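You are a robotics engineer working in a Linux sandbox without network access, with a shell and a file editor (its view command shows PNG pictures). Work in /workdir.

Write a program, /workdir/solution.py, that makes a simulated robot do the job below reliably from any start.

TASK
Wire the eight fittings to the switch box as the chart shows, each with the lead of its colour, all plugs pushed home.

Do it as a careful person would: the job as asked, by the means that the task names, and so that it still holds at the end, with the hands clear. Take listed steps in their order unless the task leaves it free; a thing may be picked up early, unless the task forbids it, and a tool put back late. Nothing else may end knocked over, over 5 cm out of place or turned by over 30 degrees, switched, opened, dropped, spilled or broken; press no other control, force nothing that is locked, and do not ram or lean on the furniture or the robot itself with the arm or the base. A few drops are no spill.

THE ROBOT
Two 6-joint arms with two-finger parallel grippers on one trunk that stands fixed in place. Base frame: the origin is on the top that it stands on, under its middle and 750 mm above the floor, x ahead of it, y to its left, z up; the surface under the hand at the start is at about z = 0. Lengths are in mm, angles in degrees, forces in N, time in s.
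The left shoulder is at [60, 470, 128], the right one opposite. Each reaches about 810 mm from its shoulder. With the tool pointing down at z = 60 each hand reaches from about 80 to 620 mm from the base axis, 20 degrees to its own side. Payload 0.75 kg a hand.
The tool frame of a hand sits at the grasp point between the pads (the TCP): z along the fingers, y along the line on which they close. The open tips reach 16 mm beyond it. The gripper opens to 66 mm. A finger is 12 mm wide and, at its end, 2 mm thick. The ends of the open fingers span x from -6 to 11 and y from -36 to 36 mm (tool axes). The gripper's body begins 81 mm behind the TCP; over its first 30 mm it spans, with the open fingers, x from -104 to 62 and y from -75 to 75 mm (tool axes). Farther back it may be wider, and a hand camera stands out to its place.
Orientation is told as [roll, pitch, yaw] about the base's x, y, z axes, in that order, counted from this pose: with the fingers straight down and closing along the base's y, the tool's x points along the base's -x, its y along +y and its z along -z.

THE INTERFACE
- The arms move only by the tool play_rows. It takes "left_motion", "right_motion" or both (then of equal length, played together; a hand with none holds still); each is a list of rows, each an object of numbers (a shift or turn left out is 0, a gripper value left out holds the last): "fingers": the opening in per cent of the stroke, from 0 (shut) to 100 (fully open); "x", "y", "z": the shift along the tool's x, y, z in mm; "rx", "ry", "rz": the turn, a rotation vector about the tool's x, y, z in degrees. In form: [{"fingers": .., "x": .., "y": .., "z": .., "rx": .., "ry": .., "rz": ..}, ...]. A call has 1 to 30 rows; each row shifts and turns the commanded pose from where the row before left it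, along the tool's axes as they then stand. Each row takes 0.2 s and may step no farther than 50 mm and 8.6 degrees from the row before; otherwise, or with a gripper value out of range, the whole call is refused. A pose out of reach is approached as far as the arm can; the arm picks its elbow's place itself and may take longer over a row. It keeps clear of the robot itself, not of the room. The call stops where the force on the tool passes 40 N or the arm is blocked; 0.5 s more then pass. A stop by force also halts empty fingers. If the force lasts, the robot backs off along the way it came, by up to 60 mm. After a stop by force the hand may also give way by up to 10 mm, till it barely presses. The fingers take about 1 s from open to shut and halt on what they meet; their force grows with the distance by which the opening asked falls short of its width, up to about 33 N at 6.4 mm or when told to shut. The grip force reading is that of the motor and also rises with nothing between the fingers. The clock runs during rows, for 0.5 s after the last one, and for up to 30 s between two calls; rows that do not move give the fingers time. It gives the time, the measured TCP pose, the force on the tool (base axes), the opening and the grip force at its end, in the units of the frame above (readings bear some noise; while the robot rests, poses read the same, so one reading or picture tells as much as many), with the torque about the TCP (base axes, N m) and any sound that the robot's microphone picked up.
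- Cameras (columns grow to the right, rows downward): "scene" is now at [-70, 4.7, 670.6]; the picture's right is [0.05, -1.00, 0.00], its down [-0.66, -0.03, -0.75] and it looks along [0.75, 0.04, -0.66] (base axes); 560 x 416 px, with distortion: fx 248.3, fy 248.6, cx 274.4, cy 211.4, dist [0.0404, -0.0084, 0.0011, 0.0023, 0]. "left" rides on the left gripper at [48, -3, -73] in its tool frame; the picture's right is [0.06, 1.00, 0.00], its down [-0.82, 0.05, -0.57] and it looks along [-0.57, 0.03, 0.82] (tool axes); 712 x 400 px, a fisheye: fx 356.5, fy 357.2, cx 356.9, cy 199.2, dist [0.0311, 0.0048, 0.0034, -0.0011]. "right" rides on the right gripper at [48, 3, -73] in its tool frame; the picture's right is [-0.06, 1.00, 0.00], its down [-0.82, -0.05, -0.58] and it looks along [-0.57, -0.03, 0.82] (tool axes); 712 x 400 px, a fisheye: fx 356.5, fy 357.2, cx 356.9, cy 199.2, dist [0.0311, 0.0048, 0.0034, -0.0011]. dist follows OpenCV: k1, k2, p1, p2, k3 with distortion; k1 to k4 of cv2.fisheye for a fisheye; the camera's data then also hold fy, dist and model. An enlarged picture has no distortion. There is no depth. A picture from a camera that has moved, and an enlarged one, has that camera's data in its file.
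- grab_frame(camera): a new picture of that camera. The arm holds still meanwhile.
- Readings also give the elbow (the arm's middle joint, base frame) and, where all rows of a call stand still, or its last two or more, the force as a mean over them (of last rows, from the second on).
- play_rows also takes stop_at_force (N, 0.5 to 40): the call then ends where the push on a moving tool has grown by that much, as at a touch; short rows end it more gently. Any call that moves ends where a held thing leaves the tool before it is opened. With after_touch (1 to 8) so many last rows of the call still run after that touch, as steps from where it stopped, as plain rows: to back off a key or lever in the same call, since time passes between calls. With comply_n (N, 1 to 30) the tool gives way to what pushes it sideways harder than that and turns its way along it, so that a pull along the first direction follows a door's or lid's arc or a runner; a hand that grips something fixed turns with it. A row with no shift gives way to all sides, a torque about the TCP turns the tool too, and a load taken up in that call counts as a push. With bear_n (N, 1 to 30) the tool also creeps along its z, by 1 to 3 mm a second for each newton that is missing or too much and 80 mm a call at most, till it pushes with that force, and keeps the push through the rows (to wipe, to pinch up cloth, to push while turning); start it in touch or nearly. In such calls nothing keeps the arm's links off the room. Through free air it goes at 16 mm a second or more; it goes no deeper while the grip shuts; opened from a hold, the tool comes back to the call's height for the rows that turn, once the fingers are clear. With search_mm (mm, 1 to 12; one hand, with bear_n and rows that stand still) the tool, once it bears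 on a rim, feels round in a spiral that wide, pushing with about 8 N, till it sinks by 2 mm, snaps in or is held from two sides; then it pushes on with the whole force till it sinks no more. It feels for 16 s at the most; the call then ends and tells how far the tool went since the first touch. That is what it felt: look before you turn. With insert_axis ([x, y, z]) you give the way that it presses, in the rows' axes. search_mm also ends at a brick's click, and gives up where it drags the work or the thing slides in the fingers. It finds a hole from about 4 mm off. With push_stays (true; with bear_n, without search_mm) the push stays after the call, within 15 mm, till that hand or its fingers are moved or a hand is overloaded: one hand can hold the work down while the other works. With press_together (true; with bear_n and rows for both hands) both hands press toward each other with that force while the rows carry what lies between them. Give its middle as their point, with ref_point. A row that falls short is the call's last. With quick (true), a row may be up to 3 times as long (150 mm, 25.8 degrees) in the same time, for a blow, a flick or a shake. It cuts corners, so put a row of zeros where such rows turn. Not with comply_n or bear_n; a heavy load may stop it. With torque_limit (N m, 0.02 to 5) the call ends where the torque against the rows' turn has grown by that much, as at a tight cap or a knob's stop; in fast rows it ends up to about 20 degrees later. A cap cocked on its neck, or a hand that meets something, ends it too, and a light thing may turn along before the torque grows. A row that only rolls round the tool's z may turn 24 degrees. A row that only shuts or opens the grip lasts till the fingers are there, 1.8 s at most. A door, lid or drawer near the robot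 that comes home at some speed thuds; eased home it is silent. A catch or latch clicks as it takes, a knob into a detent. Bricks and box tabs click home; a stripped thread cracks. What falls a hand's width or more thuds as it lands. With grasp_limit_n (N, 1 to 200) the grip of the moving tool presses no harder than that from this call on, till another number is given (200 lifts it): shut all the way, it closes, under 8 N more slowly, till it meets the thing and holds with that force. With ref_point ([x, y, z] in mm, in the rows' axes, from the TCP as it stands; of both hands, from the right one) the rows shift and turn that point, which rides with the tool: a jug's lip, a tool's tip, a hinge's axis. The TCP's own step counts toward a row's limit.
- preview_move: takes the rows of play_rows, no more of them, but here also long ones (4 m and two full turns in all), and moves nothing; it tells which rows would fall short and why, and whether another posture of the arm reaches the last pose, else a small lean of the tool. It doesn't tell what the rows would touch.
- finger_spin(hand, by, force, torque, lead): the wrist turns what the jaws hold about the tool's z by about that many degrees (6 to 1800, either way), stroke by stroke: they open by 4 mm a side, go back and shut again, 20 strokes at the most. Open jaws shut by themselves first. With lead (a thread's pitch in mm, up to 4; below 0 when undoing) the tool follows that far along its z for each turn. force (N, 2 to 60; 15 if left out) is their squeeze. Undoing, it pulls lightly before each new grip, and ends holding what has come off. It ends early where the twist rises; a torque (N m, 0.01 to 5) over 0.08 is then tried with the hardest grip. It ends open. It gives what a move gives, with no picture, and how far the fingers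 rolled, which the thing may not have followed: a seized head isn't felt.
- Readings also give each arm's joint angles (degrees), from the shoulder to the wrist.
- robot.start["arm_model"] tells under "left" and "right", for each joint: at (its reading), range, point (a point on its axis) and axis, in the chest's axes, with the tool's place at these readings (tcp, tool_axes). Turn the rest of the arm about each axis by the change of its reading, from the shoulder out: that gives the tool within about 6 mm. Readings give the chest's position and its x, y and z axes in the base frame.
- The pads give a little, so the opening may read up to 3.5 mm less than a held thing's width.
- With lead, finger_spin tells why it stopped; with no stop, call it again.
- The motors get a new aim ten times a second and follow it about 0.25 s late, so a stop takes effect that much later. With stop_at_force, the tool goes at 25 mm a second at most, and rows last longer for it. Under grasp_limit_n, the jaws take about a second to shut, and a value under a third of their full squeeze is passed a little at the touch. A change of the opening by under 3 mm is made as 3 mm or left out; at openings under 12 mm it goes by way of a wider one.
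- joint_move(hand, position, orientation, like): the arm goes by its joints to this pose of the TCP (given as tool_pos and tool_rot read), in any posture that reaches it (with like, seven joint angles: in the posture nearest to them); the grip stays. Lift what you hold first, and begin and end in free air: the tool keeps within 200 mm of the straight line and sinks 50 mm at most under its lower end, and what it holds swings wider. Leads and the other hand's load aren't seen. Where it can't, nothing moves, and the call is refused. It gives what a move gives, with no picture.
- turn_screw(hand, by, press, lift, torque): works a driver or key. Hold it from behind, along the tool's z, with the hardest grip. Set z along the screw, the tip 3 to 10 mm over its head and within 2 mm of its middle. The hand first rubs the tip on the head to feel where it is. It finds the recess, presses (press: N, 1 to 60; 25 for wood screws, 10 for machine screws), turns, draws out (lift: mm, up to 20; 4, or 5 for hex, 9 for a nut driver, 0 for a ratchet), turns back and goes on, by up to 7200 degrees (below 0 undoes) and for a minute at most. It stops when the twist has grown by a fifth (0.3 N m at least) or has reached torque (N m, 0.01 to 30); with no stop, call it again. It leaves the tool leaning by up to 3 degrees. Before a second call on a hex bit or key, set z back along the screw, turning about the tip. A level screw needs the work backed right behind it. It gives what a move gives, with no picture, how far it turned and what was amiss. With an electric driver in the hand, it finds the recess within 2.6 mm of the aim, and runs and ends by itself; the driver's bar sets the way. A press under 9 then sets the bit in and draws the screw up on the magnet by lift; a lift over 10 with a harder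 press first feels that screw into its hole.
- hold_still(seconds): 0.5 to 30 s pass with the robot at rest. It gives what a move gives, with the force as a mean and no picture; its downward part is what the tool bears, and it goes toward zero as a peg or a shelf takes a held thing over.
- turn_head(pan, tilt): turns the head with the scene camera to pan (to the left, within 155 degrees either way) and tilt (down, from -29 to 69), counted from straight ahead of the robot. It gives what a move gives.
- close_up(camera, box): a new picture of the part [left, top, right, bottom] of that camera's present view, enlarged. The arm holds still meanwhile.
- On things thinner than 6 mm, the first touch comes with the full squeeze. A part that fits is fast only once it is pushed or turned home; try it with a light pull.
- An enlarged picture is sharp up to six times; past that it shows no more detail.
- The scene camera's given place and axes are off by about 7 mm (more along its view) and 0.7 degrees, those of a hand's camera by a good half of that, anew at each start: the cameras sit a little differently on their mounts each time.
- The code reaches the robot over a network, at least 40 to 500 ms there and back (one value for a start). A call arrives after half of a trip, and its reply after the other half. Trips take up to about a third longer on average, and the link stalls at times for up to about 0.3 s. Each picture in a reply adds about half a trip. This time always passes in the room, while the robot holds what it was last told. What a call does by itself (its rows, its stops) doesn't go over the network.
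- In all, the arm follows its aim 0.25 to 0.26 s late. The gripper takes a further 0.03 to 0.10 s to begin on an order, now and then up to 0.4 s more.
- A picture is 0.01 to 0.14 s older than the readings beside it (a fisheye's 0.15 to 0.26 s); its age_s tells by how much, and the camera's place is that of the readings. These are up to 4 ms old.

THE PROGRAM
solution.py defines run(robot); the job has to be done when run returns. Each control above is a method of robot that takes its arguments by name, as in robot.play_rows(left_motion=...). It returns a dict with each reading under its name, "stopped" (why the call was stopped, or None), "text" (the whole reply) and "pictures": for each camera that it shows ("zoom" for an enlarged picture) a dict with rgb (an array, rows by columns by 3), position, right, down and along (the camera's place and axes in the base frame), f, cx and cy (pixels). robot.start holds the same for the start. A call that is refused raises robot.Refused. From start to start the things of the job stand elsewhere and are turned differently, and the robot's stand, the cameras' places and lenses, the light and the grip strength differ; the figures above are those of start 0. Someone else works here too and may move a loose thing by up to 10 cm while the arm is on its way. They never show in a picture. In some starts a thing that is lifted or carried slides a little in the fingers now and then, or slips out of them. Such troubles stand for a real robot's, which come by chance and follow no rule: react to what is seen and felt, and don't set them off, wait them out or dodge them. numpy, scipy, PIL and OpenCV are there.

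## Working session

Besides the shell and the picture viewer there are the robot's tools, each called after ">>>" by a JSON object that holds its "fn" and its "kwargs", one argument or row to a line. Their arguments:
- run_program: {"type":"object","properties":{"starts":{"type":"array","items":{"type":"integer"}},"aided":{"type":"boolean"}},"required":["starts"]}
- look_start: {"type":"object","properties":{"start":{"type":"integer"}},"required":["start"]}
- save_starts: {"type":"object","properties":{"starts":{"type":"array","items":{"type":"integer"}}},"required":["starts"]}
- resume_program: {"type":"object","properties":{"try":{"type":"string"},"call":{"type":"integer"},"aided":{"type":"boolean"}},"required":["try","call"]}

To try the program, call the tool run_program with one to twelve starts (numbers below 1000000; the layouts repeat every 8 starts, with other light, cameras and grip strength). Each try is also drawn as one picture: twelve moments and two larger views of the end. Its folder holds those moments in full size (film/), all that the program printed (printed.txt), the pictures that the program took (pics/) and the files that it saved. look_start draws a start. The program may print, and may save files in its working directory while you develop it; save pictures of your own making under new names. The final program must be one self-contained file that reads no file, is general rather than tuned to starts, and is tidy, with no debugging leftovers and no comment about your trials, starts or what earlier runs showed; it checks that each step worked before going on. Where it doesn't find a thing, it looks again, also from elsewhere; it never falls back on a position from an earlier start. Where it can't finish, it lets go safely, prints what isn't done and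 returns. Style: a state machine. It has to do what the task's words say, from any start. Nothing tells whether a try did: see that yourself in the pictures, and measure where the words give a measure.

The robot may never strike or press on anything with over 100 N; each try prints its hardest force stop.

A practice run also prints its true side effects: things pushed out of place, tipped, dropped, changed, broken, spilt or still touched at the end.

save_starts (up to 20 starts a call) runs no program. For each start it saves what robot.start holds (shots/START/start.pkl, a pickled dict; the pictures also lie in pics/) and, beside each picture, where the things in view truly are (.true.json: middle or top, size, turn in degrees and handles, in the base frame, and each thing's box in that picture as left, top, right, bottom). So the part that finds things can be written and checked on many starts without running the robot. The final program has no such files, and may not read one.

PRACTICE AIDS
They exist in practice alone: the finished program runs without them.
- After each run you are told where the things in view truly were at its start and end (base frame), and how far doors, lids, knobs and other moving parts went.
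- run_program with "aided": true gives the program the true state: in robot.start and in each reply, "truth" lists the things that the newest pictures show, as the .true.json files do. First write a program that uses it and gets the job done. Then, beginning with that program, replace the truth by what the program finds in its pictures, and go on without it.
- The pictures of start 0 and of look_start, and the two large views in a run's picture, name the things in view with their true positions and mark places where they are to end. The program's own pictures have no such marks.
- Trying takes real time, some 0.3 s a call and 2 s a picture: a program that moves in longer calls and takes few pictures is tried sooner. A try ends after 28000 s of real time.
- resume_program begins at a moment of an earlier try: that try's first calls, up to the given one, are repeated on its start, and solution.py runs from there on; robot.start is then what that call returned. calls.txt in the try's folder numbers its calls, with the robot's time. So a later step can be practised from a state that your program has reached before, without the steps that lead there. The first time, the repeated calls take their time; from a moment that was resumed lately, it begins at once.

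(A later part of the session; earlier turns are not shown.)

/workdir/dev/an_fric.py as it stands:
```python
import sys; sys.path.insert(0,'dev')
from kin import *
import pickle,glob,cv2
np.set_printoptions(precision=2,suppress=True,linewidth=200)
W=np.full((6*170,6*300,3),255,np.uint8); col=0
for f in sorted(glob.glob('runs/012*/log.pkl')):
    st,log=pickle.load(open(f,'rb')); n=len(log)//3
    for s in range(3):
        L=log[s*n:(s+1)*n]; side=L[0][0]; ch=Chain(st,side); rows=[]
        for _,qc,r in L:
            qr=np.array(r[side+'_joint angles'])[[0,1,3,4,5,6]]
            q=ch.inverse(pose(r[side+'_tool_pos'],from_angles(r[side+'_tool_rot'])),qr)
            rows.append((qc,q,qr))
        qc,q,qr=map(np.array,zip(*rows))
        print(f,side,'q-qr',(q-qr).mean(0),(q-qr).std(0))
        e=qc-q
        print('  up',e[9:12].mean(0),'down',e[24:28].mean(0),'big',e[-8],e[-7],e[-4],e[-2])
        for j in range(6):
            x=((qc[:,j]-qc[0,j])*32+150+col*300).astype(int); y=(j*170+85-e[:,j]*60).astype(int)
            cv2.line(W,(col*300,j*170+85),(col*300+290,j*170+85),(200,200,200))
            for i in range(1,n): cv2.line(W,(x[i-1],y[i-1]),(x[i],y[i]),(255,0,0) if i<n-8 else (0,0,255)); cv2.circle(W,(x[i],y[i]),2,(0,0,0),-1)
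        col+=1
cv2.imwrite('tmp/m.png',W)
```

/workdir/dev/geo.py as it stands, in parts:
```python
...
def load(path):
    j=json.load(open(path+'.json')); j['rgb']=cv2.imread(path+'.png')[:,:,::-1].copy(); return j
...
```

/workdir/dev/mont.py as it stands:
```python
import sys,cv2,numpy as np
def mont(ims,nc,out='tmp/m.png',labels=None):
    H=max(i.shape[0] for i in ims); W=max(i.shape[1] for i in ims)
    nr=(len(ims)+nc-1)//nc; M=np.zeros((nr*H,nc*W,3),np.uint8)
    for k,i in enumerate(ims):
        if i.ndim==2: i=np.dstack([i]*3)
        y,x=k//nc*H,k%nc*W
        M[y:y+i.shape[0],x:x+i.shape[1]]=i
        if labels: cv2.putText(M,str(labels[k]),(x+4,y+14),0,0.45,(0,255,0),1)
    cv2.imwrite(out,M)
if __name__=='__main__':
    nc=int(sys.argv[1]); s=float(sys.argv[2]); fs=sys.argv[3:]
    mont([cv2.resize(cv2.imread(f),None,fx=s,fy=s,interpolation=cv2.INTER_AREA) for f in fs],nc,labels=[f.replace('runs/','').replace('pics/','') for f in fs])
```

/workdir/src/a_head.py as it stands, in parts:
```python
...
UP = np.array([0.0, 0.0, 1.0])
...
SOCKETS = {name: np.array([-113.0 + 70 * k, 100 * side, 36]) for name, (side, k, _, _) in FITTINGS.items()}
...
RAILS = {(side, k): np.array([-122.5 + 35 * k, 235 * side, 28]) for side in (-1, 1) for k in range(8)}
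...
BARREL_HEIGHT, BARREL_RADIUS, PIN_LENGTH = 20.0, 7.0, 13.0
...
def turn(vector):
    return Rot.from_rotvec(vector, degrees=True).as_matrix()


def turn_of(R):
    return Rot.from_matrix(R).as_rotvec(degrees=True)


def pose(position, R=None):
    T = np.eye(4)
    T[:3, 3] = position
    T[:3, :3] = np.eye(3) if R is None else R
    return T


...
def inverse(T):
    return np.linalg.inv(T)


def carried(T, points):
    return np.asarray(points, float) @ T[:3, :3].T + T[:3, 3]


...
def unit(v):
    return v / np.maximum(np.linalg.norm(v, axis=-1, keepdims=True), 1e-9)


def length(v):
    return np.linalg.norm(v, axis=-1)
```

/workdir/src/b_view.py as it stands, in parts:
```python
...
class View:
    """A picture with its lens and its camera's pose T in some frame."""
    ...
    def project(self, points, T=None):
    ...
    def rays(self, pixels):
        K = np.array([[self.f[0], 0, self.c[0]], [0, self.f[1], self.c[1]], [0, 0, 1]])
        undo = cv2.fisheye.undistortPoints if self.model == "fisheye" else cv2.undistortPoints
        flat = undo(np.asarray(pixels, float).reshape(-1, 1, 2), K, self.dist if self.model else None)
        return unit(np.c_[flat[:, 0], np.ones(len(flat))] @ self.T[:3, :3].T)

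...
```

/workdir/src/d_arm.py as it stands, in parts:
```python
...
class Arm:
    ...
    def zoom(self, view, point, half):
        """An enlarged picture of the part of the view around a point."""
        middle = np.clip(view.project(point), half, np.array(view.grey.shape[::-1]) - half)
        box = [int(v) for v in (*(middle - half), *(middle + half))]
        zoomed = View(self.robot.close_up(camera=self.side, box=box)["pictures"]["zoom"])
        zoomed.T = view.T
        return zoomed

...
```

```bash
cd /workdir; cat runs/014_start4/printed.txt | cut -c1-260 | head -42; ls runs/014_start4/pics | grep png | tr '\n' ' '
```

```text
survey marks 26 corr [-5.57 10.06  6.5  -1.43  4.15  4.43] hand [-66.17 140.36 193.5 ] [ -4.06   2.48 -40.47] t 5.9
survey marks 26 corr [ 1.62  0.15 -0.7  -0.94 -0.11  0.41] hand [  0.66 128.26 148.22] [ -0.27 -10.8  -70.02] t 9.0
survey marks 16 corr [ 2.81  1.54  0.14  0.03 -0.39 -0.04] hand [-56.86 203.58 141.64] [  0.38   0.21 -89.95] t 11.6
survey marks 22 corr [-1.35  0.16 -0.43 -0.14  0.02 -0.13] hand [ 29.77  99.48 131.48] [ -0.06 -25.37 -49.97] t 15.1
survey marks 8 corr [-0.39 -0.29 -0.42 -0.01  0.06 -0.04] hand [ -2.81 331.42 138.96] [ -0.56   0.29 -70.22] t 18.5
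tips [-7.17 -0.79  3.03] 0.9773823022842407
offsets [-0.29 -0.05 -0.01  3.93  1.65  2.42] flange [-1.93 -0.61 -1.69 -0.24  0.33 -1.05] base [449.03  14.2   -0.87   0.17  -0.23  -0.66]
hover marks 8 corr [0.12 0.48 0.11 0.   0.02 0.05] hand [-49.53 230.4  116.61] [  0.47  -0.05 -84.77] t 21.1
2.1450336473589786
near marks 4 corr [-0.15 -0.03  0.22 -0.02 -0.01 -0.02] hand [-51.28 231.15  78.05] [  0.29  -0.24 -84.94] t 29.4
2.679527599529096
down [-52.9  232.18  44.54] [ -0.3   -0.04 -84.62] F [-0.6, 0.7, 0.2] w 32.0 0.1 None ["left joints allow a turn about the tool's z of: [110.0, -230.0]"]
2.0310589927178464
around marks 0 corr [0. 0. 0. 0. 0. 0.] hand [-51.28 229.77  48.48] [  0.27  -0.52 -85.03] t 47.6
shut [-51.25 229.25  49.21] [  0.26  -0.73 -85.13] F [-0.2, -0.3, -0.2] w 12.5 33.2 None ["left joints allow a turn about the tool's z of: [110.0, -230.0]"]
shut marks 0 corr [0. 0. 0. 0. 0. 0.] hand [-51.25 229.25  49.21] [  0.26  -0.73 -85.13] t 50.1
pulled [-52.51 232.53  71.51] [ -0.26   0.33 -84.91] F [-0.2, -1.4, -1.8] w 12.5 33.1 None ["left joints allow a turn about the tool's z of: [120.0, -230.0]"]
pulled marks 0 corr [0. 0. 0. 0. 0. 0.] hand [-52.51 232.53  71.51] [ -0.26   0.33 -84.91] t 53.6
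carried [-114.76   93.84  118.2 ] [ -0.04   0.08 -75.01] F [-1.1, 1.6, -0.4] w 12.5 33.1 None ["left joints allow a turn about the tool's z of: [140.0, -200.0]"]
over marks 14 corr [ 0.28 -0.29 -0.19 -0.07  0.02  0.01] hand [-114.47   93.55  118.01] [ -0.08   0.02 -75.  ] t 57.0
0.49203759200877234
above marks 9 corr [-0.04  0.03 -0.11  0.02  0.03 -0.05] hand [-112.54   96.42   73.75] [ -0.06  -0.03 -75.06] t 65.8
0.4611931540152488
above2 marks 8 corr [ 0.01  0.02  0.13 -0.01 -0.   -0.01] hand [-111.65   96.79   73.09] [  0.26   0.16 -74.88] t 69.8
search [-111.56   93.23   59.53] [ -0.2    0.28 -75.39] F [1.0, -2.8, -1.3] w 12.6 33.1 stopped in row 10 (left hand): it sank and bears again, or is held from two sides; the commanded pose is now the measured one ["left joints allow a turn about the tool's z 
[-0.54  3.39 -3.53 -0.22 -0.26  0.39]
in marks 9 corr [ 0.17 -0.07  0.05  0.   -0.02  0.03] hand [-111.38   93.16   59.58] [ -0.18   0.27 -75.35] t 77.5
push [-110.51   90.3    53.53] [  0.34  -1.53 -75.14] F [-10.0, 10.2, 32.4] w 12.6 32.4 None ["left joints allow a turn about the tool's z of: [140.0, -200.0]"]
[-1.59  6.32  2.47  1.4   0.73  0.14]
pushed marks 9 corr [-0.06 -0.32 -0.05  0.   -0.02 -0.06] hand [-110.56   89.97   53.48] [  0.36  -1.53 -75.2 ] t 82.2
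open [-103.11   91.73   53.72] [  0.92  -2.2  -74.85] F [-5.2, 8.6, 27.9] w 28.0 0.9 None ["left joints allow a turn about the tool's z of: [140.0, -200.0]"]
open marks 9 corr [-0.17  0.31 -0.15  0.03 -0.02  0.01] hand [-103.28   92.03   53.58] [  0.95  -2.17 -74.85] t 84.5
left marks 15 corr [ 0.09  0.18 -0.14  0.02  0.01  0.06] hand [-107.19   93.94   98.29] [  0.21   0.06 -74.72] t 87.3
hover marks 9 corr [ 0.19 -0.64  0.66 -0.1  -0.1  -0.03] hand [ 51.26 232.99 118.76] [ -0.18 -20.11 -70.66] t 91.2
0.6283456218296728
near marks 4 corr [-0.04  0.08 -0.07  0.    0.02  0.  ] hand [ 52.56 233.83  76.45] [ -0.05 -19.99 -69.84] t 96.4
3.5828942425288988
down [ 52.15 235.31  47.87] [  0.23 -19.96 -69.99] F [0.9, -0.3, 0.9] w 31.4 0.1 None ["left joints allow a turn about the tool's z of: [110.0, -240.0]"]
1.000608273609771
around marks 0 corr [0. 0. 0. 0. 0. 0.] hand [ 52.9  235.01  48.04] [  0.35 -19.79 -70.31] t 114.7
shut [ 53.4  234.55  49.21] [  0.54 -19.9  -70.31] F [0.8, 0.0, 0.6] w 12.5 33.2 None ["left joints allow a turn about the tool's z of: [110.0, -240.0]"]
shut marks 3 corr [ 0.11 -0.09  0.04 -0.01 -0.02  0.01] hand [ 53.51 234.45  49.25] [  0.55 -19.91 -70.3 ] t 117.2
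000_left.png 000_right.png 000_scene.png 004_left.png 006_left.png 009_left.png 011_left.png 014_left.png 016_left.png 023_left.png 024_zoom.png 040_left.png 041_zoom.png 043_left.png 044_zoom.png 047_left.png 048_zoom.png 050_left.png 051_zoom.png 059_left.png 060_zoom.png 063_left.png 064_zoom.png 067_left.png 068_zoom.png 070_left.png 071_zoom.png 074_left.png 075_zoom.png 077_left.png 078_zoom.png 081_left.png 086_left.png 087_zoom.png 102_left.png 103_zoom.png 105_left.png 106_zoom.png 109_left.png 110_zoom.png 113_left.png 114_zoom.png 121_left.png 122_zoom.png 129_left.png 130_zoom.png 133_left.png 134_zoom.png 136_left.png 137_zoom.png 139_left.png 140_zoom.png 143_left.png 144_zoom.png 
```

View /workdir/runs/014_start4/film.png

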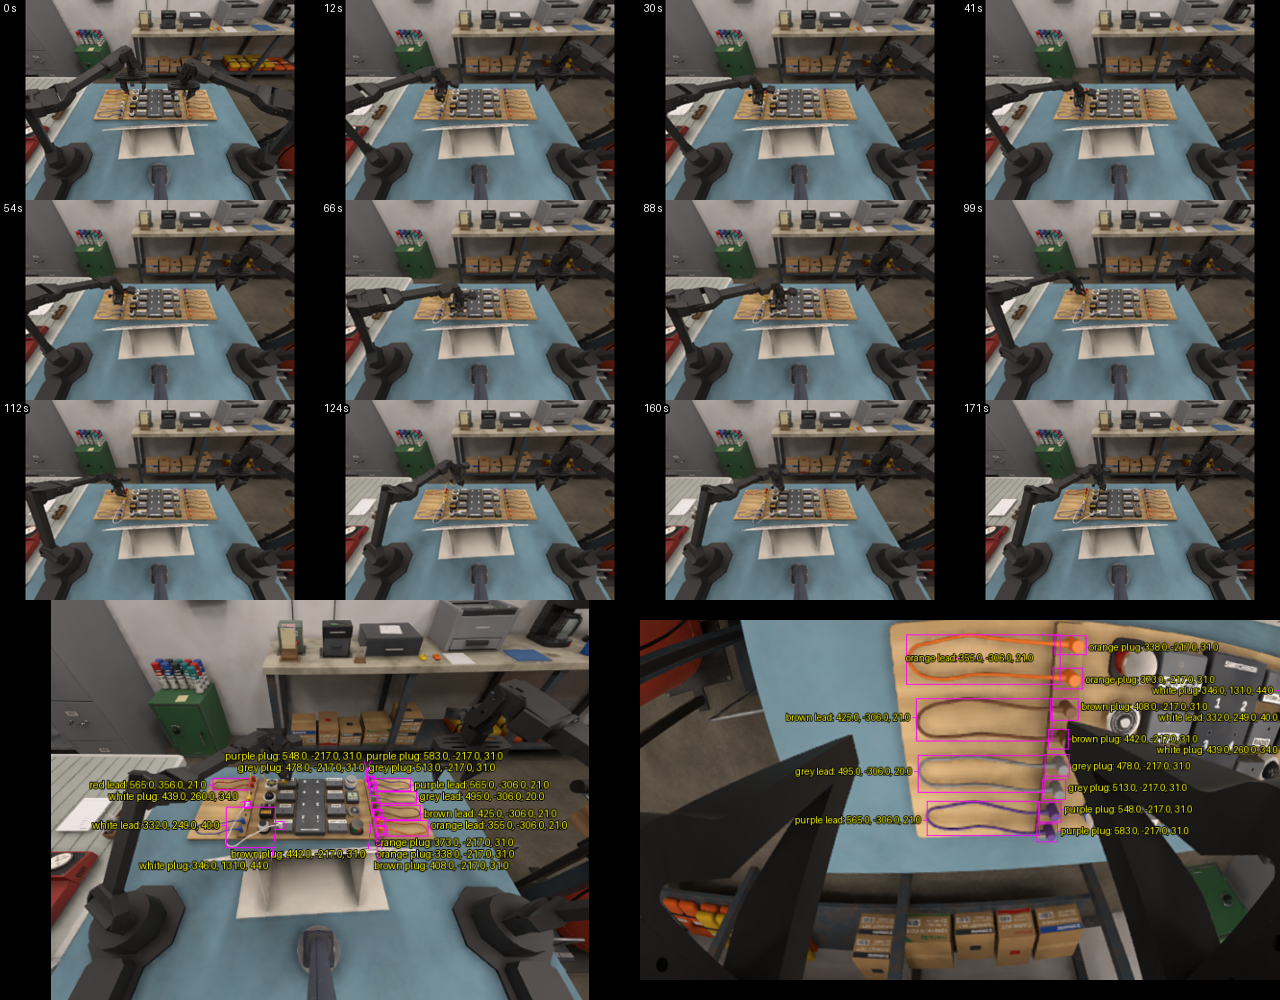

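```bash
cd /workdir; P=runs/014_start4/pics; python3 dev/mont.py 2 1 $P/023_left.png $P/043_left.png $P/050_left.png $P/063_left.png $P/070_left.png $P/077_left.png $P/081_left.png $P/086_left.png; cp tmp/m.png tmp/m1.png; python3 dev/mont.py 4 0.5 $P/{041,044,048,051,064,068,071,075,103,106,110,114,130,134,137,140}_zoom.png
```

```text
(no output)
```

View /workdir/tmp/m1.png

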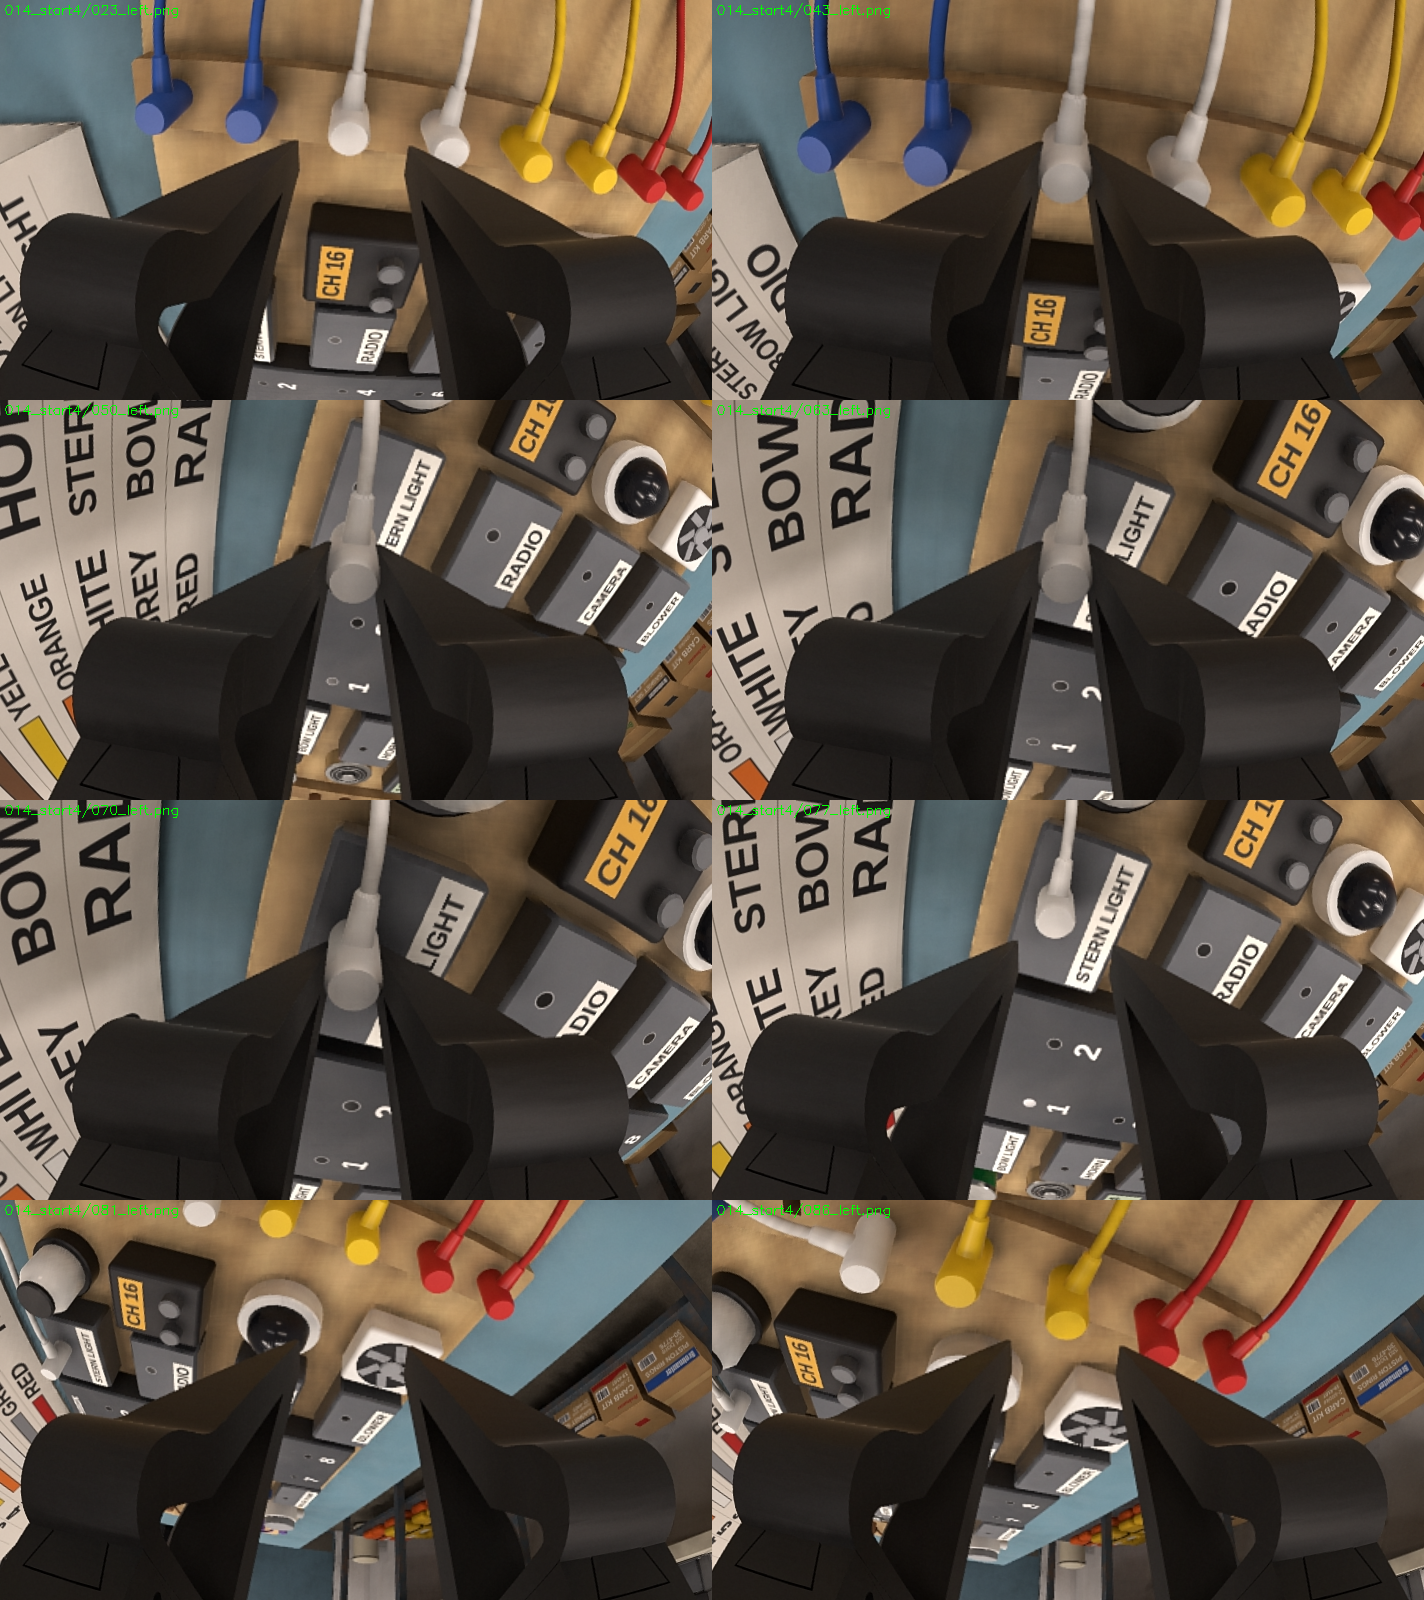

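View /workdir/tmp/m.png

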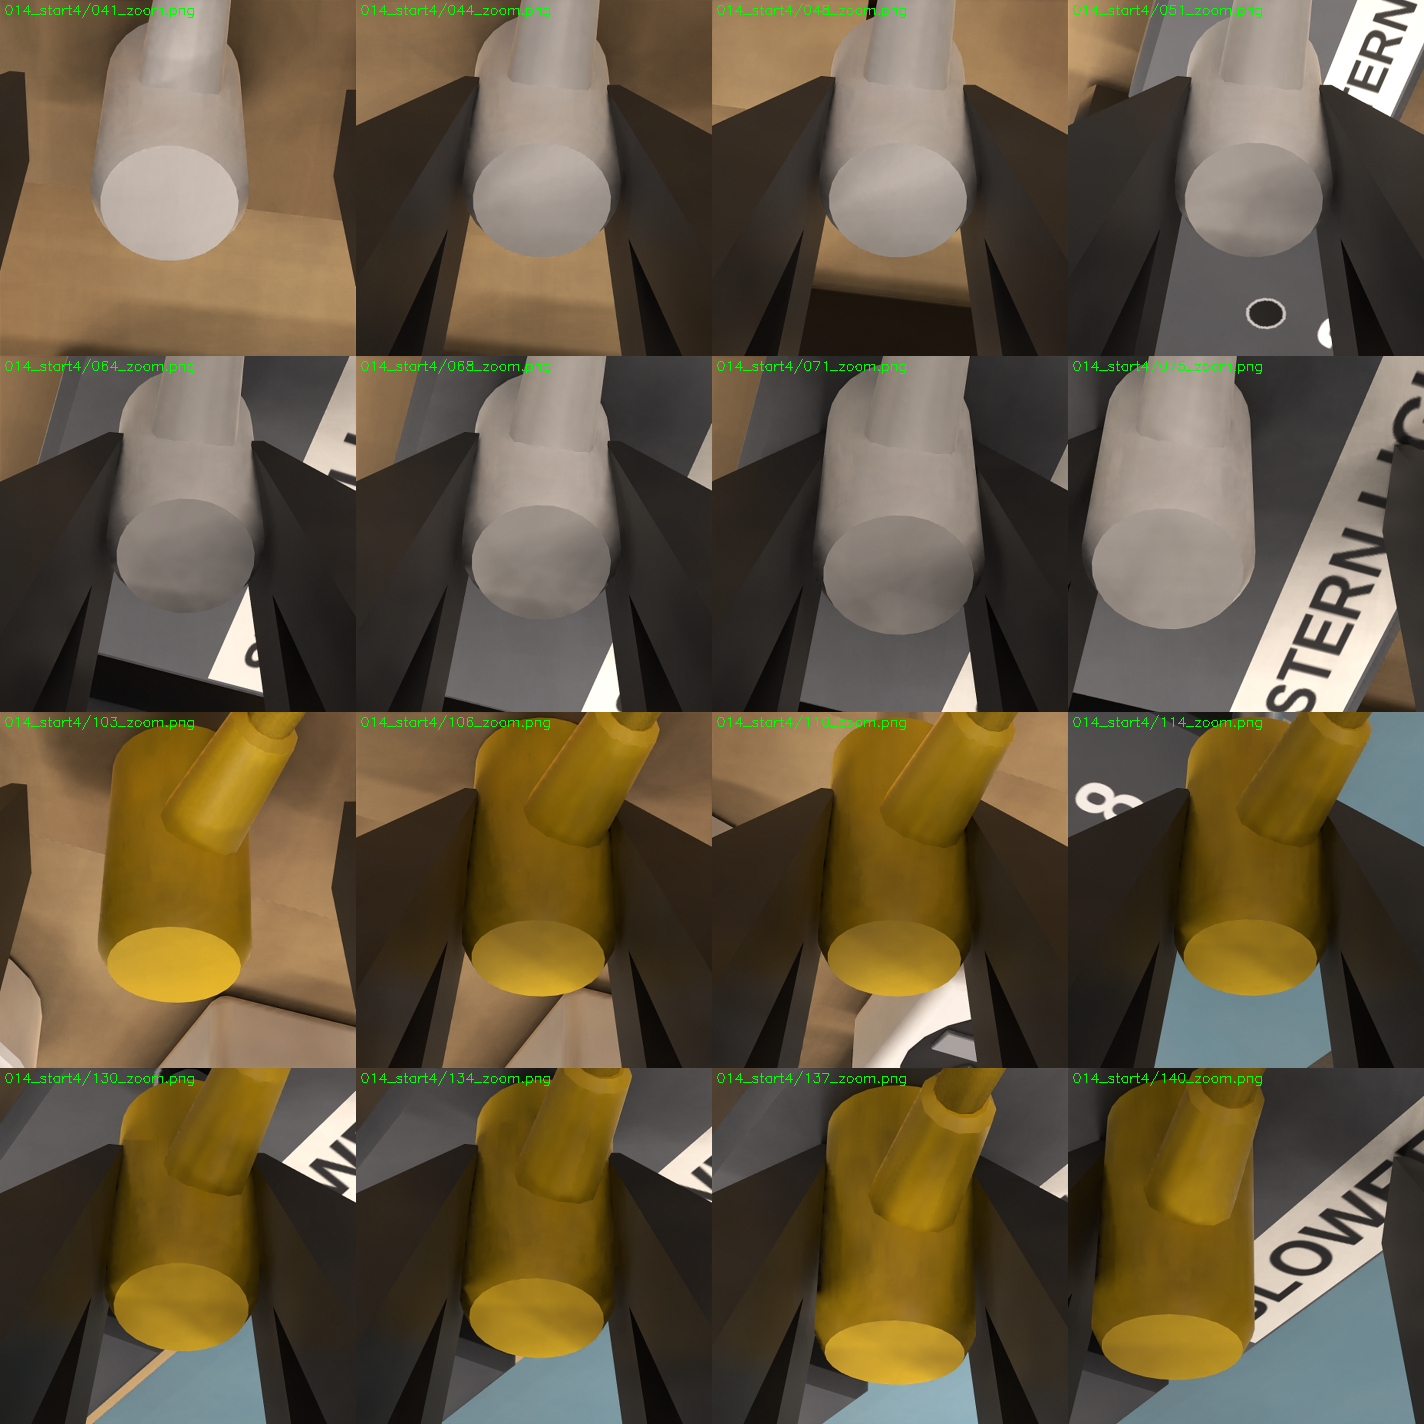

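```bash
cd /workdir; python3 dev/an_fric.py; cat dev/exp_fric.py; grep -n "" runs/014_start4/calls.txt | sed -n 15,30p | cut -c1-300
```

```text
runs/012_start13/log.pkl left q-qr [-0.01 -0.02  0.03  0.02 -0.01 -0.03] [0.04 0.04 0.07 0.04 0.07 0.05]
  up [ 0.24 -0.46 -1.32  0.21  0.41  0.53] down [-0.2  -1.98 -0.08 -0.14 -0.25 -0.21] big [ 0.31 -0.4  -1.36  0.1   0.36  0.64] [-0.32 -1.85 -0.17 -0.12 -0.09 -0.64] [ 0.16 -0.15 -1.74  0.18  0.42  0.38] [-0.26 -1.84 -0.26 -0.07 -0.07 -0.3 ]
runs/012_start13/log.pkl left q-qr [-0.02 -0.02  0.01  0.   -0.01 -0.03] [0.03 0.04 0.05 0.05 0.05 0.06]
  up [ 0.42 -0.31 -0.84  0.48 -0.16  0.25] down [-0.27 -1.41 -0.07 -0.07 -0.09 -0.3 ] big [ 0.31 -0.18 -1.18  0.34 -0.01  0.67] [-0.1  -1.52  0.06 -0.1  -0.26 -0.27] [ 0.41 -0.22 -1.01  0.29 -0.03  0.76] [-0.24 -1.3  -0.13 -0.15 -0.08 -0.19]
runs/012_start13/log.pkl right q-qr [ 0.01  0.04 -0.08 -0.    0.04  0.02] [0.03 0.06 0.1  0.04 0.08 0.06]
  up [ 0.31 -0.85 -0.71  0.27 -0.04  0.44] down [-0.23 -2.15 -0.66 -0.1  -0.12 -0.29] big [ 0.23 -0.73 -0.85  0.09 -0.17  0.43] [-0.03 -2.96  1.04 -0.35 -0.95 -0.07] [ 0.33 -0.5  -1.34  0.28  0.15  0.41] [-0.14 -2.53  0.12 -0.17 -0.28 -0.22]
runs/012_start4/log.pkl left q-qr [ 0.01 -0.    0.03 -0.01 -0.03 -0.01] [0.04 0.04 0.06 0.04 0.06 0.05]
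  up [ 0.21 -0.39 -1.3   0.48  0.42  0.19] down [-0.42 -2.06  0.05  0.07 -0.28 -0.43] big [ 0.22 -0.25 -1.4   0.39  0.24  0.31] [-0.14 -2.19  0.06 -0.28 -0.13 -0.18] [ 0.16 -0.18 -1.53  0.42  0.32  0.16] [-0.51 -1.98 -0.15  0.09 -0.19 -0.21]
runs/012_start4/log.pkl left q-qr [ 0.    0.    0.01 -0.   -0.01  0.  ] [0.03 0.04 0.04 0.05 0.05 0.06]
  up [ 0.5  -0.25 -1.01  0.32 -0.04  0.51] down [-0.42 -1.46  0.01 -0.04 -0.11 -0.37] big [ 0.28 -0.15 -1.19  0.44  0.29  0.21] [-0.36 -1.62  0.05 -0.17  0.02 -0.48] [ 0.25 -0.12 -1.19  0.47  0.1  -0.05] [-0.4  -1.35 -0.23  0.07  0.04 -0.43]
runs/012_start4/log.pkl right q-qr [ 0.   -0.01  0.05  0.   -0.02  0.01] [0.03 0.06 0.11 0.04 0.07 0.05]
  up [ 0.33 -0.64 -0.85  0.33  0.23  0.28] down [-0.15 -2.12 -0.6  -0.25  0.07 -0.15] big [ 0.2  -0.42 -1.3   0.37  0.15  0.34] [-0.14 -2.29 -0.19 -0.04 -0.39 -0.35] [ 0.13 -0.13 -1.78  0.52  0.21  0.06] [-0.18 -2.47  0.14 -0.22 -0.61 -0.33]
import pickle
def run(robot):
    log=[]
    for side,P in (('left',[([460,110,110],[0,-15,-60]),([400,260,110],[0,-15,-90])]),('right',[([520,-20,110],[0,-25,60])])):
        ch=Chain(robot.start,side)
        for p,o in P:
            r=robot.joint_move(hand=side,position=p,orientation=o)
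            cmd=pose(p,from_angles(o)); q0=ch.inverse(cmd,np.array(r[side+'_joint angles'])[[0,1,3,4,5,6]])
            log.append((side,q0,r))
            def goq(qs):
                nonlocal cmd
                rows=[]
                for q in qs:
                    T=ch.forward(q)[0]; D=np.linalg.inv(cmd)@T; cmd=T
                    rows.append(dict(zip(['x','y','z','rx','ry','rz'],map(float,[*D[:3,3],*turn_of(D[:3,:3])]))))
                r=robot.play_rows(**{side+'_motion':rows}); log.append((side,qs[-1],r))
            a0=0
            amp=np.array([1,1,-1.5,2,1,2])
            for a in list(np.arange(0,2.1,.25))+[2,2]+list(np.arange(2,-2.1,-.25))+[-2,-2]+list(np.arange(-2,0.1,.25))+[2,-2,1,-1,2,0,-2,0]:
                goq([q0+(a0+(a-a0)*t)*amp for t in ((.5,1) if abs(a-a0)<1 else (.25,.5,.75,1))]); a0=a
        robot.joint_move(hand=side,position=[380,350*(1 if side=='left' else -1),260],orientation=[0,0,0])
    pickle.dump((robot.start,log),open('log.pkl','wb'))
15:15 24.8 s play_rows
16:16 26.3 s play_rows
17:17 27.9 s play_rows
18:18 29.4 s play_rows
19:19 29.6 s grab_frame
20:20 30.1 s close_up
21:21 31.7 s play_rows
22:22 33.3 s play_rows
23:23 34.8 s play_rows
24:24 36.3 s play_rows
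25:25 37.9 s play_rows
26:26 39.8 s play_rows
27:27 41.4 s play_rows
28:28 42.9 s play_rows
29:29 44.5 s play_rows
30:30 46.1 s play_rows
```

View /workdir/tmp/m.png

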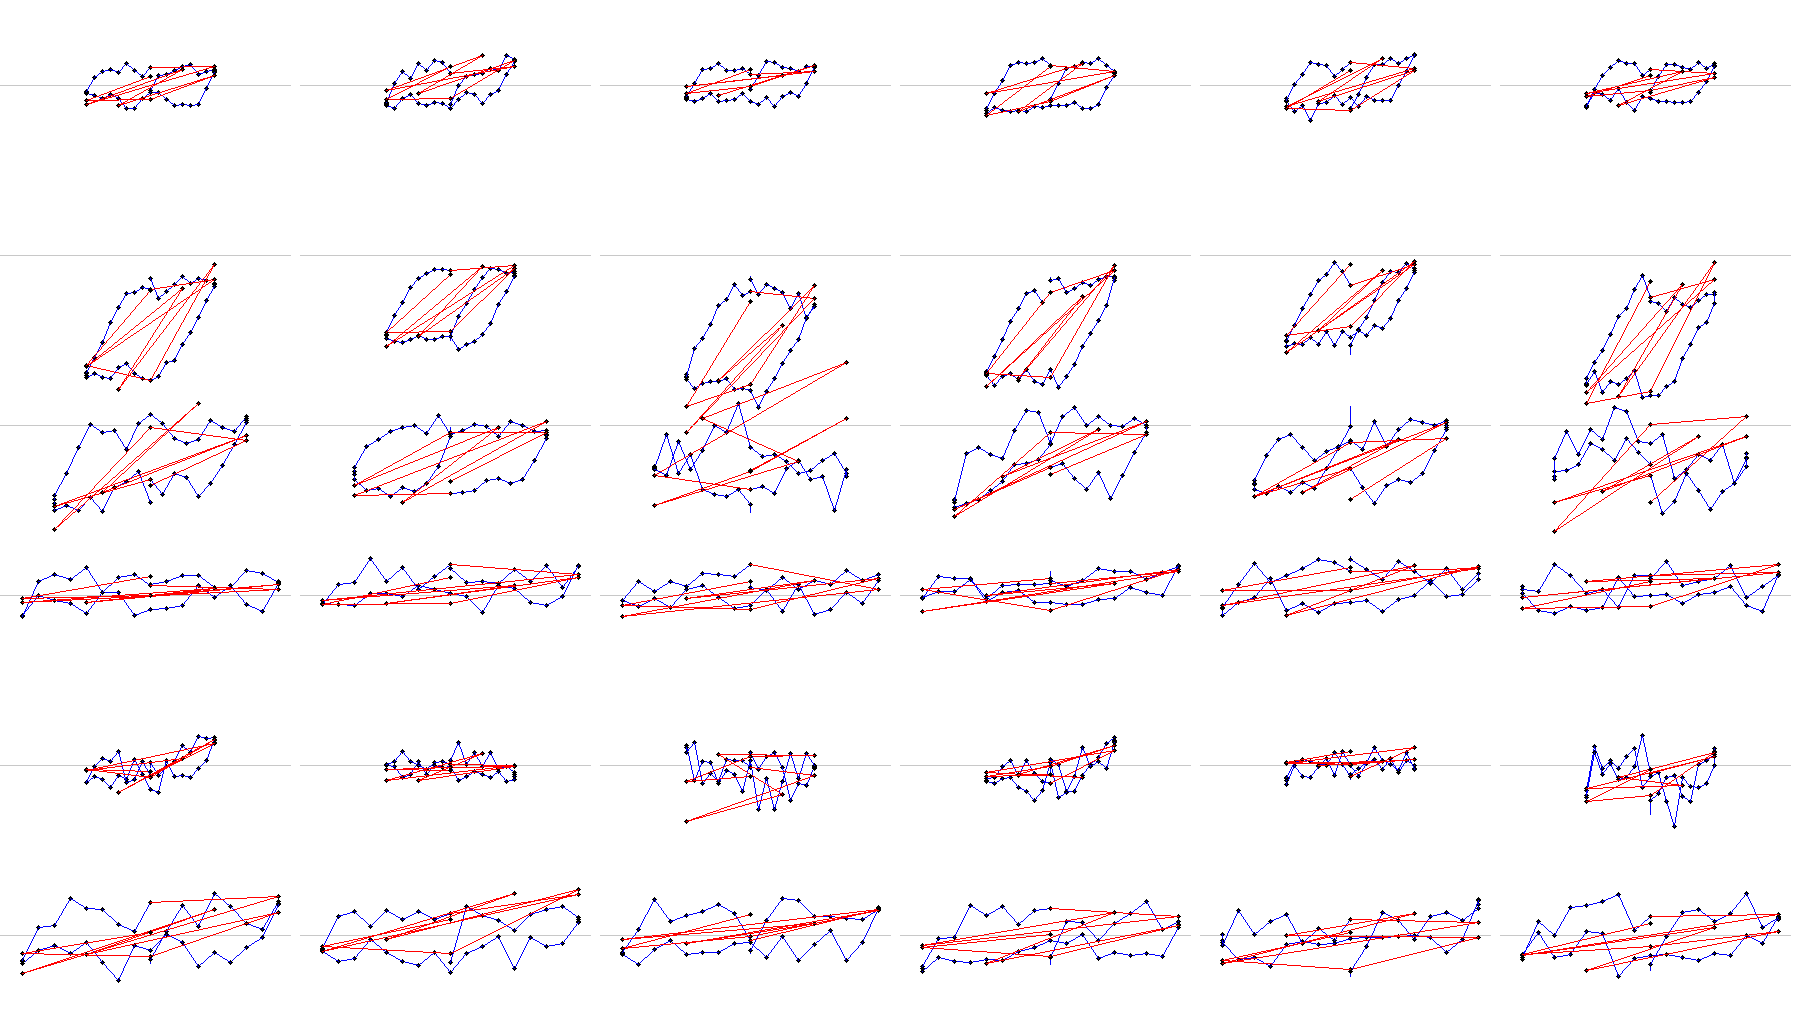

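```bash
cd /workdir; cat > src/e_plug.py <<'E'

# ---------------------------------------------------------------- plugs

TOP_RADIUS = 6.2


def circle(radius, height, count=72):
    angles = np.linspace(0, 2 * np.pi, count, endpoint=False)
    return np.c_[radius * np.cos(angles), radius * np.sin(angles), np.full(count, height)]


class Edges:
    """How strongly a picture's colour changes across given lines."""

    def __init__(self, view, blur):
        self.view = view
        logs = cv2.GaussianBlur(np.log(view.rgb + 25), (0, 0), blur)
        self.slopes = [cv2.Sobel(logs, -1, *order) * blur / 8 for order in ((1, 0), (0, 1))]

    def across(self, pixels, normals):
        at = pixels.reshape(-1, pixels.shape[-2], 2).astype(np.float32)
        x, y = (cv2.remap(slope, at[..., 0], at[..., 1], cv2.INTER_LINEAR).reshape(*pixels.shape[:-1], 3)
                for slope in self.slopes)
        change = length(x * normals[..., :1] + y * normals[..., 1:])
        along = length(y * normals[..., :1] - x * normals[..., 1:])
        return np.tanh(np.maximum(change - along, 0) / 0.03)


def ring_normals(pixels):
    return unit(np.roll(pixels, -1, -2) - np.roll(pixels, 1, -2))[..., ::-1] * [1, -1]


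def find_top(zoom, expected, reach, leeway):
    """A plug's pose from the rim of its top, and how much of that rim shows (0 to 1).

    It is looked for within reach (mm) of the expected pose; leeway tells by how much it may be
    shifted along and turned about its own axes.
    """
    rim = circle(TOP_RADIUS, 0)
    top = expected @ pose(BARREL_HEIGHT * UP)
    scale = length(zoom.project(carried(top, rim)) - zoom.project(top[:3, 3])).max() / TOP_RADIUS
    coarse, fine = Edges(zoom, 0.22 * scale), Edges(zoom, max(1.2, 0.09 * scale))
    sight = top[:3, 3] - zoom.T[:3, 3]
    steps = np.arange(-reach, reach + 0.1, 0.35) * scale
    shifts = np.stack(np.meshgrid(steps, steps), -1).reshape(-1, 1, 2)
    starts = []
    for nearer, lean in itertools.product(np.arange(-2, 2.1), (-1, 0, 1) if leeway[4] > 5 else (0,)):
        guess = pose(top[:3, 3] + unit(sight) * nearer * leeway[2], top[:3, :3] @ turn([0, lean * leeway[4], 0]))
        pixels = zoom.project(carried(guess, rim[::2]))
        scores = coarse.across(pixels + shifts, ring_normals(pixels)).mean(-1)
        middle = zoom.project(guess[:3, 3]) + shifts[scores.argmax()]
        place = zoom.T[:3, 3] + zoom.rays(middle)[0] * length(guess[:3, 3] - zoom.T[:3, 3])
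        starts.append((scores.max(), pose(place, guess[:3, :3])))
    best = (expected, 0.0)
    for _, guess in sorted(starts, key=lambda start: -start[0])[:4]:
        def placed(step):
            return top @ pose(step[:3], turn([*step[3:], 0]))

        offset = inverse(top) @ guess
        step = np.r_[offset[:3, 3], turn_of(offset[:3, :3])[:2]]
        for band in (0.7, 0.4, 0.25):
            pixels = zoom.project(carried(placed(step), rim))
            normals = ring_normals(pixels)
            offsets = np.linspace(-band, band, 29) * scale
            strength = fine.across(pixels + offsets[:, None, None] * normals, normals)
            weights = strength ** 4 * (np.abs(np.arange(29)[:, None] - strength.argmax(0)) < 6) + 1e-12
            edge = pixels + (offsets @ weights / weights.sum(0))[:, None] * normals
            trust = np.minimum(strength.max(0) * 2, 1) / (0.1 * scale)
            step = least_squares(
                lambda s: np.r_[np.sum((zoom.project(carried(placed(s), rim)) - edge) * normals, 1) * trust,
                                s / np.array(leeway) * 0.5], step, loss="cauchy").x
        pixels = zoom.project(carried(placed(step), rim))
        score = float(np.sqrt(fine.across(pixels, ring_normals(pixels))).mean())
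        if score > best[1]:
            best = placed(step) @ pose(-BARREL_HEIGHT * UP), score
    return best

E
cat > dev/lib.py <<'E'
import glob,sys,pickle,os,time
sys.path.insert(0,'/workdir/dev')
for _f in sorted(glob.glob('/workdir/src/[a-y]_*.py')): exec(compile(open(_f).read(),_f,'exec'))
from mont import mont
np.set_printoptions(precision=2,suppress=True,linewidth=200)
def asview(d):
    if not d: return None
    v=View.__new__(View); v.__dict__.update(d); v.rgb=v.rgb.astype(np.float32); v.grey=v.rgb.mean(2); return v
def bgr(v): return np.ascontiguousarray(v.rgb[...,::-1]).clip(0,255).astype(np.uint8)
def dots(im,px,col=(0,0,255),r=1):
    for p in np.asarray(px).reshape(-1,2):
        if np.all(np.abs(p)<5000): cv2.circle(im,tuple(np.round(p*8).astype(int)),r*8,col,-1,cv2.LINE_AA,3)
E
cat > dev/t_top.py <<'E'
exec(open('/workdir/dev/lib.py').read())
log=pickle.load(open(sys.argv[1]+'/log.pkl','rb')); ims=[]; labs=[]
G=np.array([3.5,0,7.5])
for tag,hand,mount,v,z in log:
    z=asview(z)
    if z is None: continue
    if tag=='near': k=(1,2) if hand[0,3]<0 else (1,5); P=pose(RAILS[k],turn([0,0,90])); dst=SOCKETS['STERN LIGHT' if hand[0,3]<0 else 'BLOWER']
    elif tag=='around': pass
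    elif tag=='shut': held=inverse(hand)@P
    elif tag in('open','left'): P=pose(dst+2*UP,P[:3,:3])
    else: P=hand@held
    t0=time.time(); T,s=find_top(z,P,7,[4,4,3,4,6]); 
    h=inverse(hand)@T
    print('%-8s %.2f'%(tag,s),'base',T[:3,3],'axis',np.degrees(T[:2,2]),'in hand',h[:3,3],np.degrees(h[:2,2]),'tip-dst',carried(T,-13*UP)-dst,'%.2fs'%(time.time()-t0))
    im=bgr(z); dots(im,z.project(carried(T,circle(6.2,20))),r=2); dots(im,z.project(carried(T,circle(7,0))),(0,255,0),2); dots(im,z.project(carried(T,circle(7,18))),(255,0,0),2); ims.append(cv2.resize(im,None,fx=.45,fy=.45,interpolation=cv2.INTER_AREA)); labs.append(tag)
mont(ims,6,labels=labs)
E
python3 dev/t_top.py runs/014_start4
```

```text
near     0.99 base [-52.68 233.93  25.81] axis [ 0.57 -0.07] in hand [ 3.11 -1.41 52.23] [-0.36  0.85] tip-dst [ 60.19 133.95 -23.19] 0.15s
around   1.00 base [-52.59 233.87  26.3 ] axis [-0.08 -0.08] in hand [ 4.4  -1.05 22.13] [-0.59  0.18] tip-dst [ 60.43 133.89 -22.7 ] 0.15s
shut     0.94 base [-51.27 233.87  26.72] axis [ 0.41 -0.59] in hand [ 4.89  0.27 22.43] [-1.35  0.61] tip-dst [ 61.64 134.   -22.28] 0.15s
pulled   0.94 base [-52.77 237.52  49.12] axis [ 0.96 -1.54] in hand [ 4.87  0.29 22.42] [-1.29  0.56] tip-dst [ 60.01 137.87   0.12] 0.14s
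over     0.96 base [-115.56   98.44   95.64] axis [ 1.1  -1.31] in hand [ 4.99  0.25 22.37] [-1.52  0.64] tip-dst [-2.8  -1.27 46.65] 0.14s
above    0.89 base [-113.55  101.19   51.33] axis [ 0.88 -1.07] in hand [ 4.88  0.28 22.42] [-1.29  0.52] tip-dst [-0.75  1.43  2.33] 0.14s
above2   0.91 base [-112.55  101.69   50.69] axis [ 0.54 -1.41] in hand [ 4.9   0.31 22.41] [-1.34  0.41] tip-dst [0.33 2.01 1.69] 0.14s
in       0.93 base [-112.43   98.03   38.05] axis [ 1.09 -1.69] in hand [ 4.88  0.28 21.56] [-1.64  0.44] tip-dst [  0.32  -1.58 -10.94] 0.15s
pushed   0.94 base [-112.27   97.91   38.18] axis [ 0.65 -2.1 ] in hand [ 8.52  0.28 15.08] [-3.73  0.45] tip-dst [  0.58  -1.61 -10.81] 0.15s
open     0.86 base [-112.27   98.16   38.3 ] axis [ 1.23 -1.25] in hand [ 8.84 -7.33 14.83] [-3.69  1.81] tip-dst [  0.45  -1.56 -10.69] 0.15s
left     0.90 base [-114.92  107.06   49.04] axis [  5.83 -11.91] in hand [14.64 -4.19 49.25] [-12.97   2.69] tip-dst [-3.24  9.76  0.4 ] 0.15s
near     1.00 base [ 53.35 232.87  25.97] axis [-0.04 -0.12] in hand [16.15  0.45 47.84] [-19.68  -0.13] tip-dst [-43.64 132.9  -23.03] 0.12s
around   1.00 base [ 53.4  232.88  26.28] axis [-0.17  0.06] in hand [ 5.32 -0.38 21.21] [-19.29   0.19] tip-dst [-43.56 132.87 -22.72] 0.14s
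shut     0.97 base [ 54.53 233.12  27.07] axis [-0.16 -0.15] in hand [ 6.06  0.3  21.4 ] [-19.6    0.32] tip-dst [-42.44 133.15 -21.93] 0.14s
pulled   0.98 base [ 50.93 232.22  47.89] axis [ 0.59 -0.15] in hand [ 6.15  0.28 21.33] [-19.73   0.38] tip-dst [-46.21 132.25  -1.11] 0.14s
over     1.00 base [97.51 96.63 97.43] axis [ 0.55 -0.21] in hand [ 6.2   0.31 21.4 ] [-19.76   0.32] tip-dst [ 0.39 -3.32 48.43] 0.15s
above    1.00 base [97.82 96.95 50.76] axis [-2.55  3.15] in hand [ 5.66  0.44 21.38] [-15.9   -0.79] tip-dst [ 1.4  -3.76  1.8 ] 0.15s
above2   1.00 base [97.38 99.53 48.75] axis [-3.01  4.26] in hand [ 5.45  0.35 21.35] [-14.39  -0.25] tip-dst [ 1.06 -1.44 -0.2 ] 0.14s
in       1.00 base [97.77 98.33 43.21] axis [-2.15  1.53] in hand [ 5.85  0.28 20.55] [-18.22  -0.08] tip-dst [ 1.25 -2.02 -5.77] 0.14s
pushed   1.00 base [98.56 97.46 38.94] axis [ 1.56 -2.92] in hand [ 7.79  0.21 14.89] [-24.77   0.88] tip-dst [  1.21  -1.88 -10.03] 0.14s
open     1.00 base [98.58 97.5  38.96] axis [ 1.99 -1.46] in hand [ 7.92 -7.21 14.84] [-24.4    2.37] tip-dst [  1.13  -2.17 -10.02] 0.14s
left     0.98 base [97.99 98.41 38.38] axis [ 1.38 -2.07] in hand [19.2   7.52 38.36] [-21.49  -0.28] tip-dst [  0.68  -1.12 -10.61] 0.11s
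```

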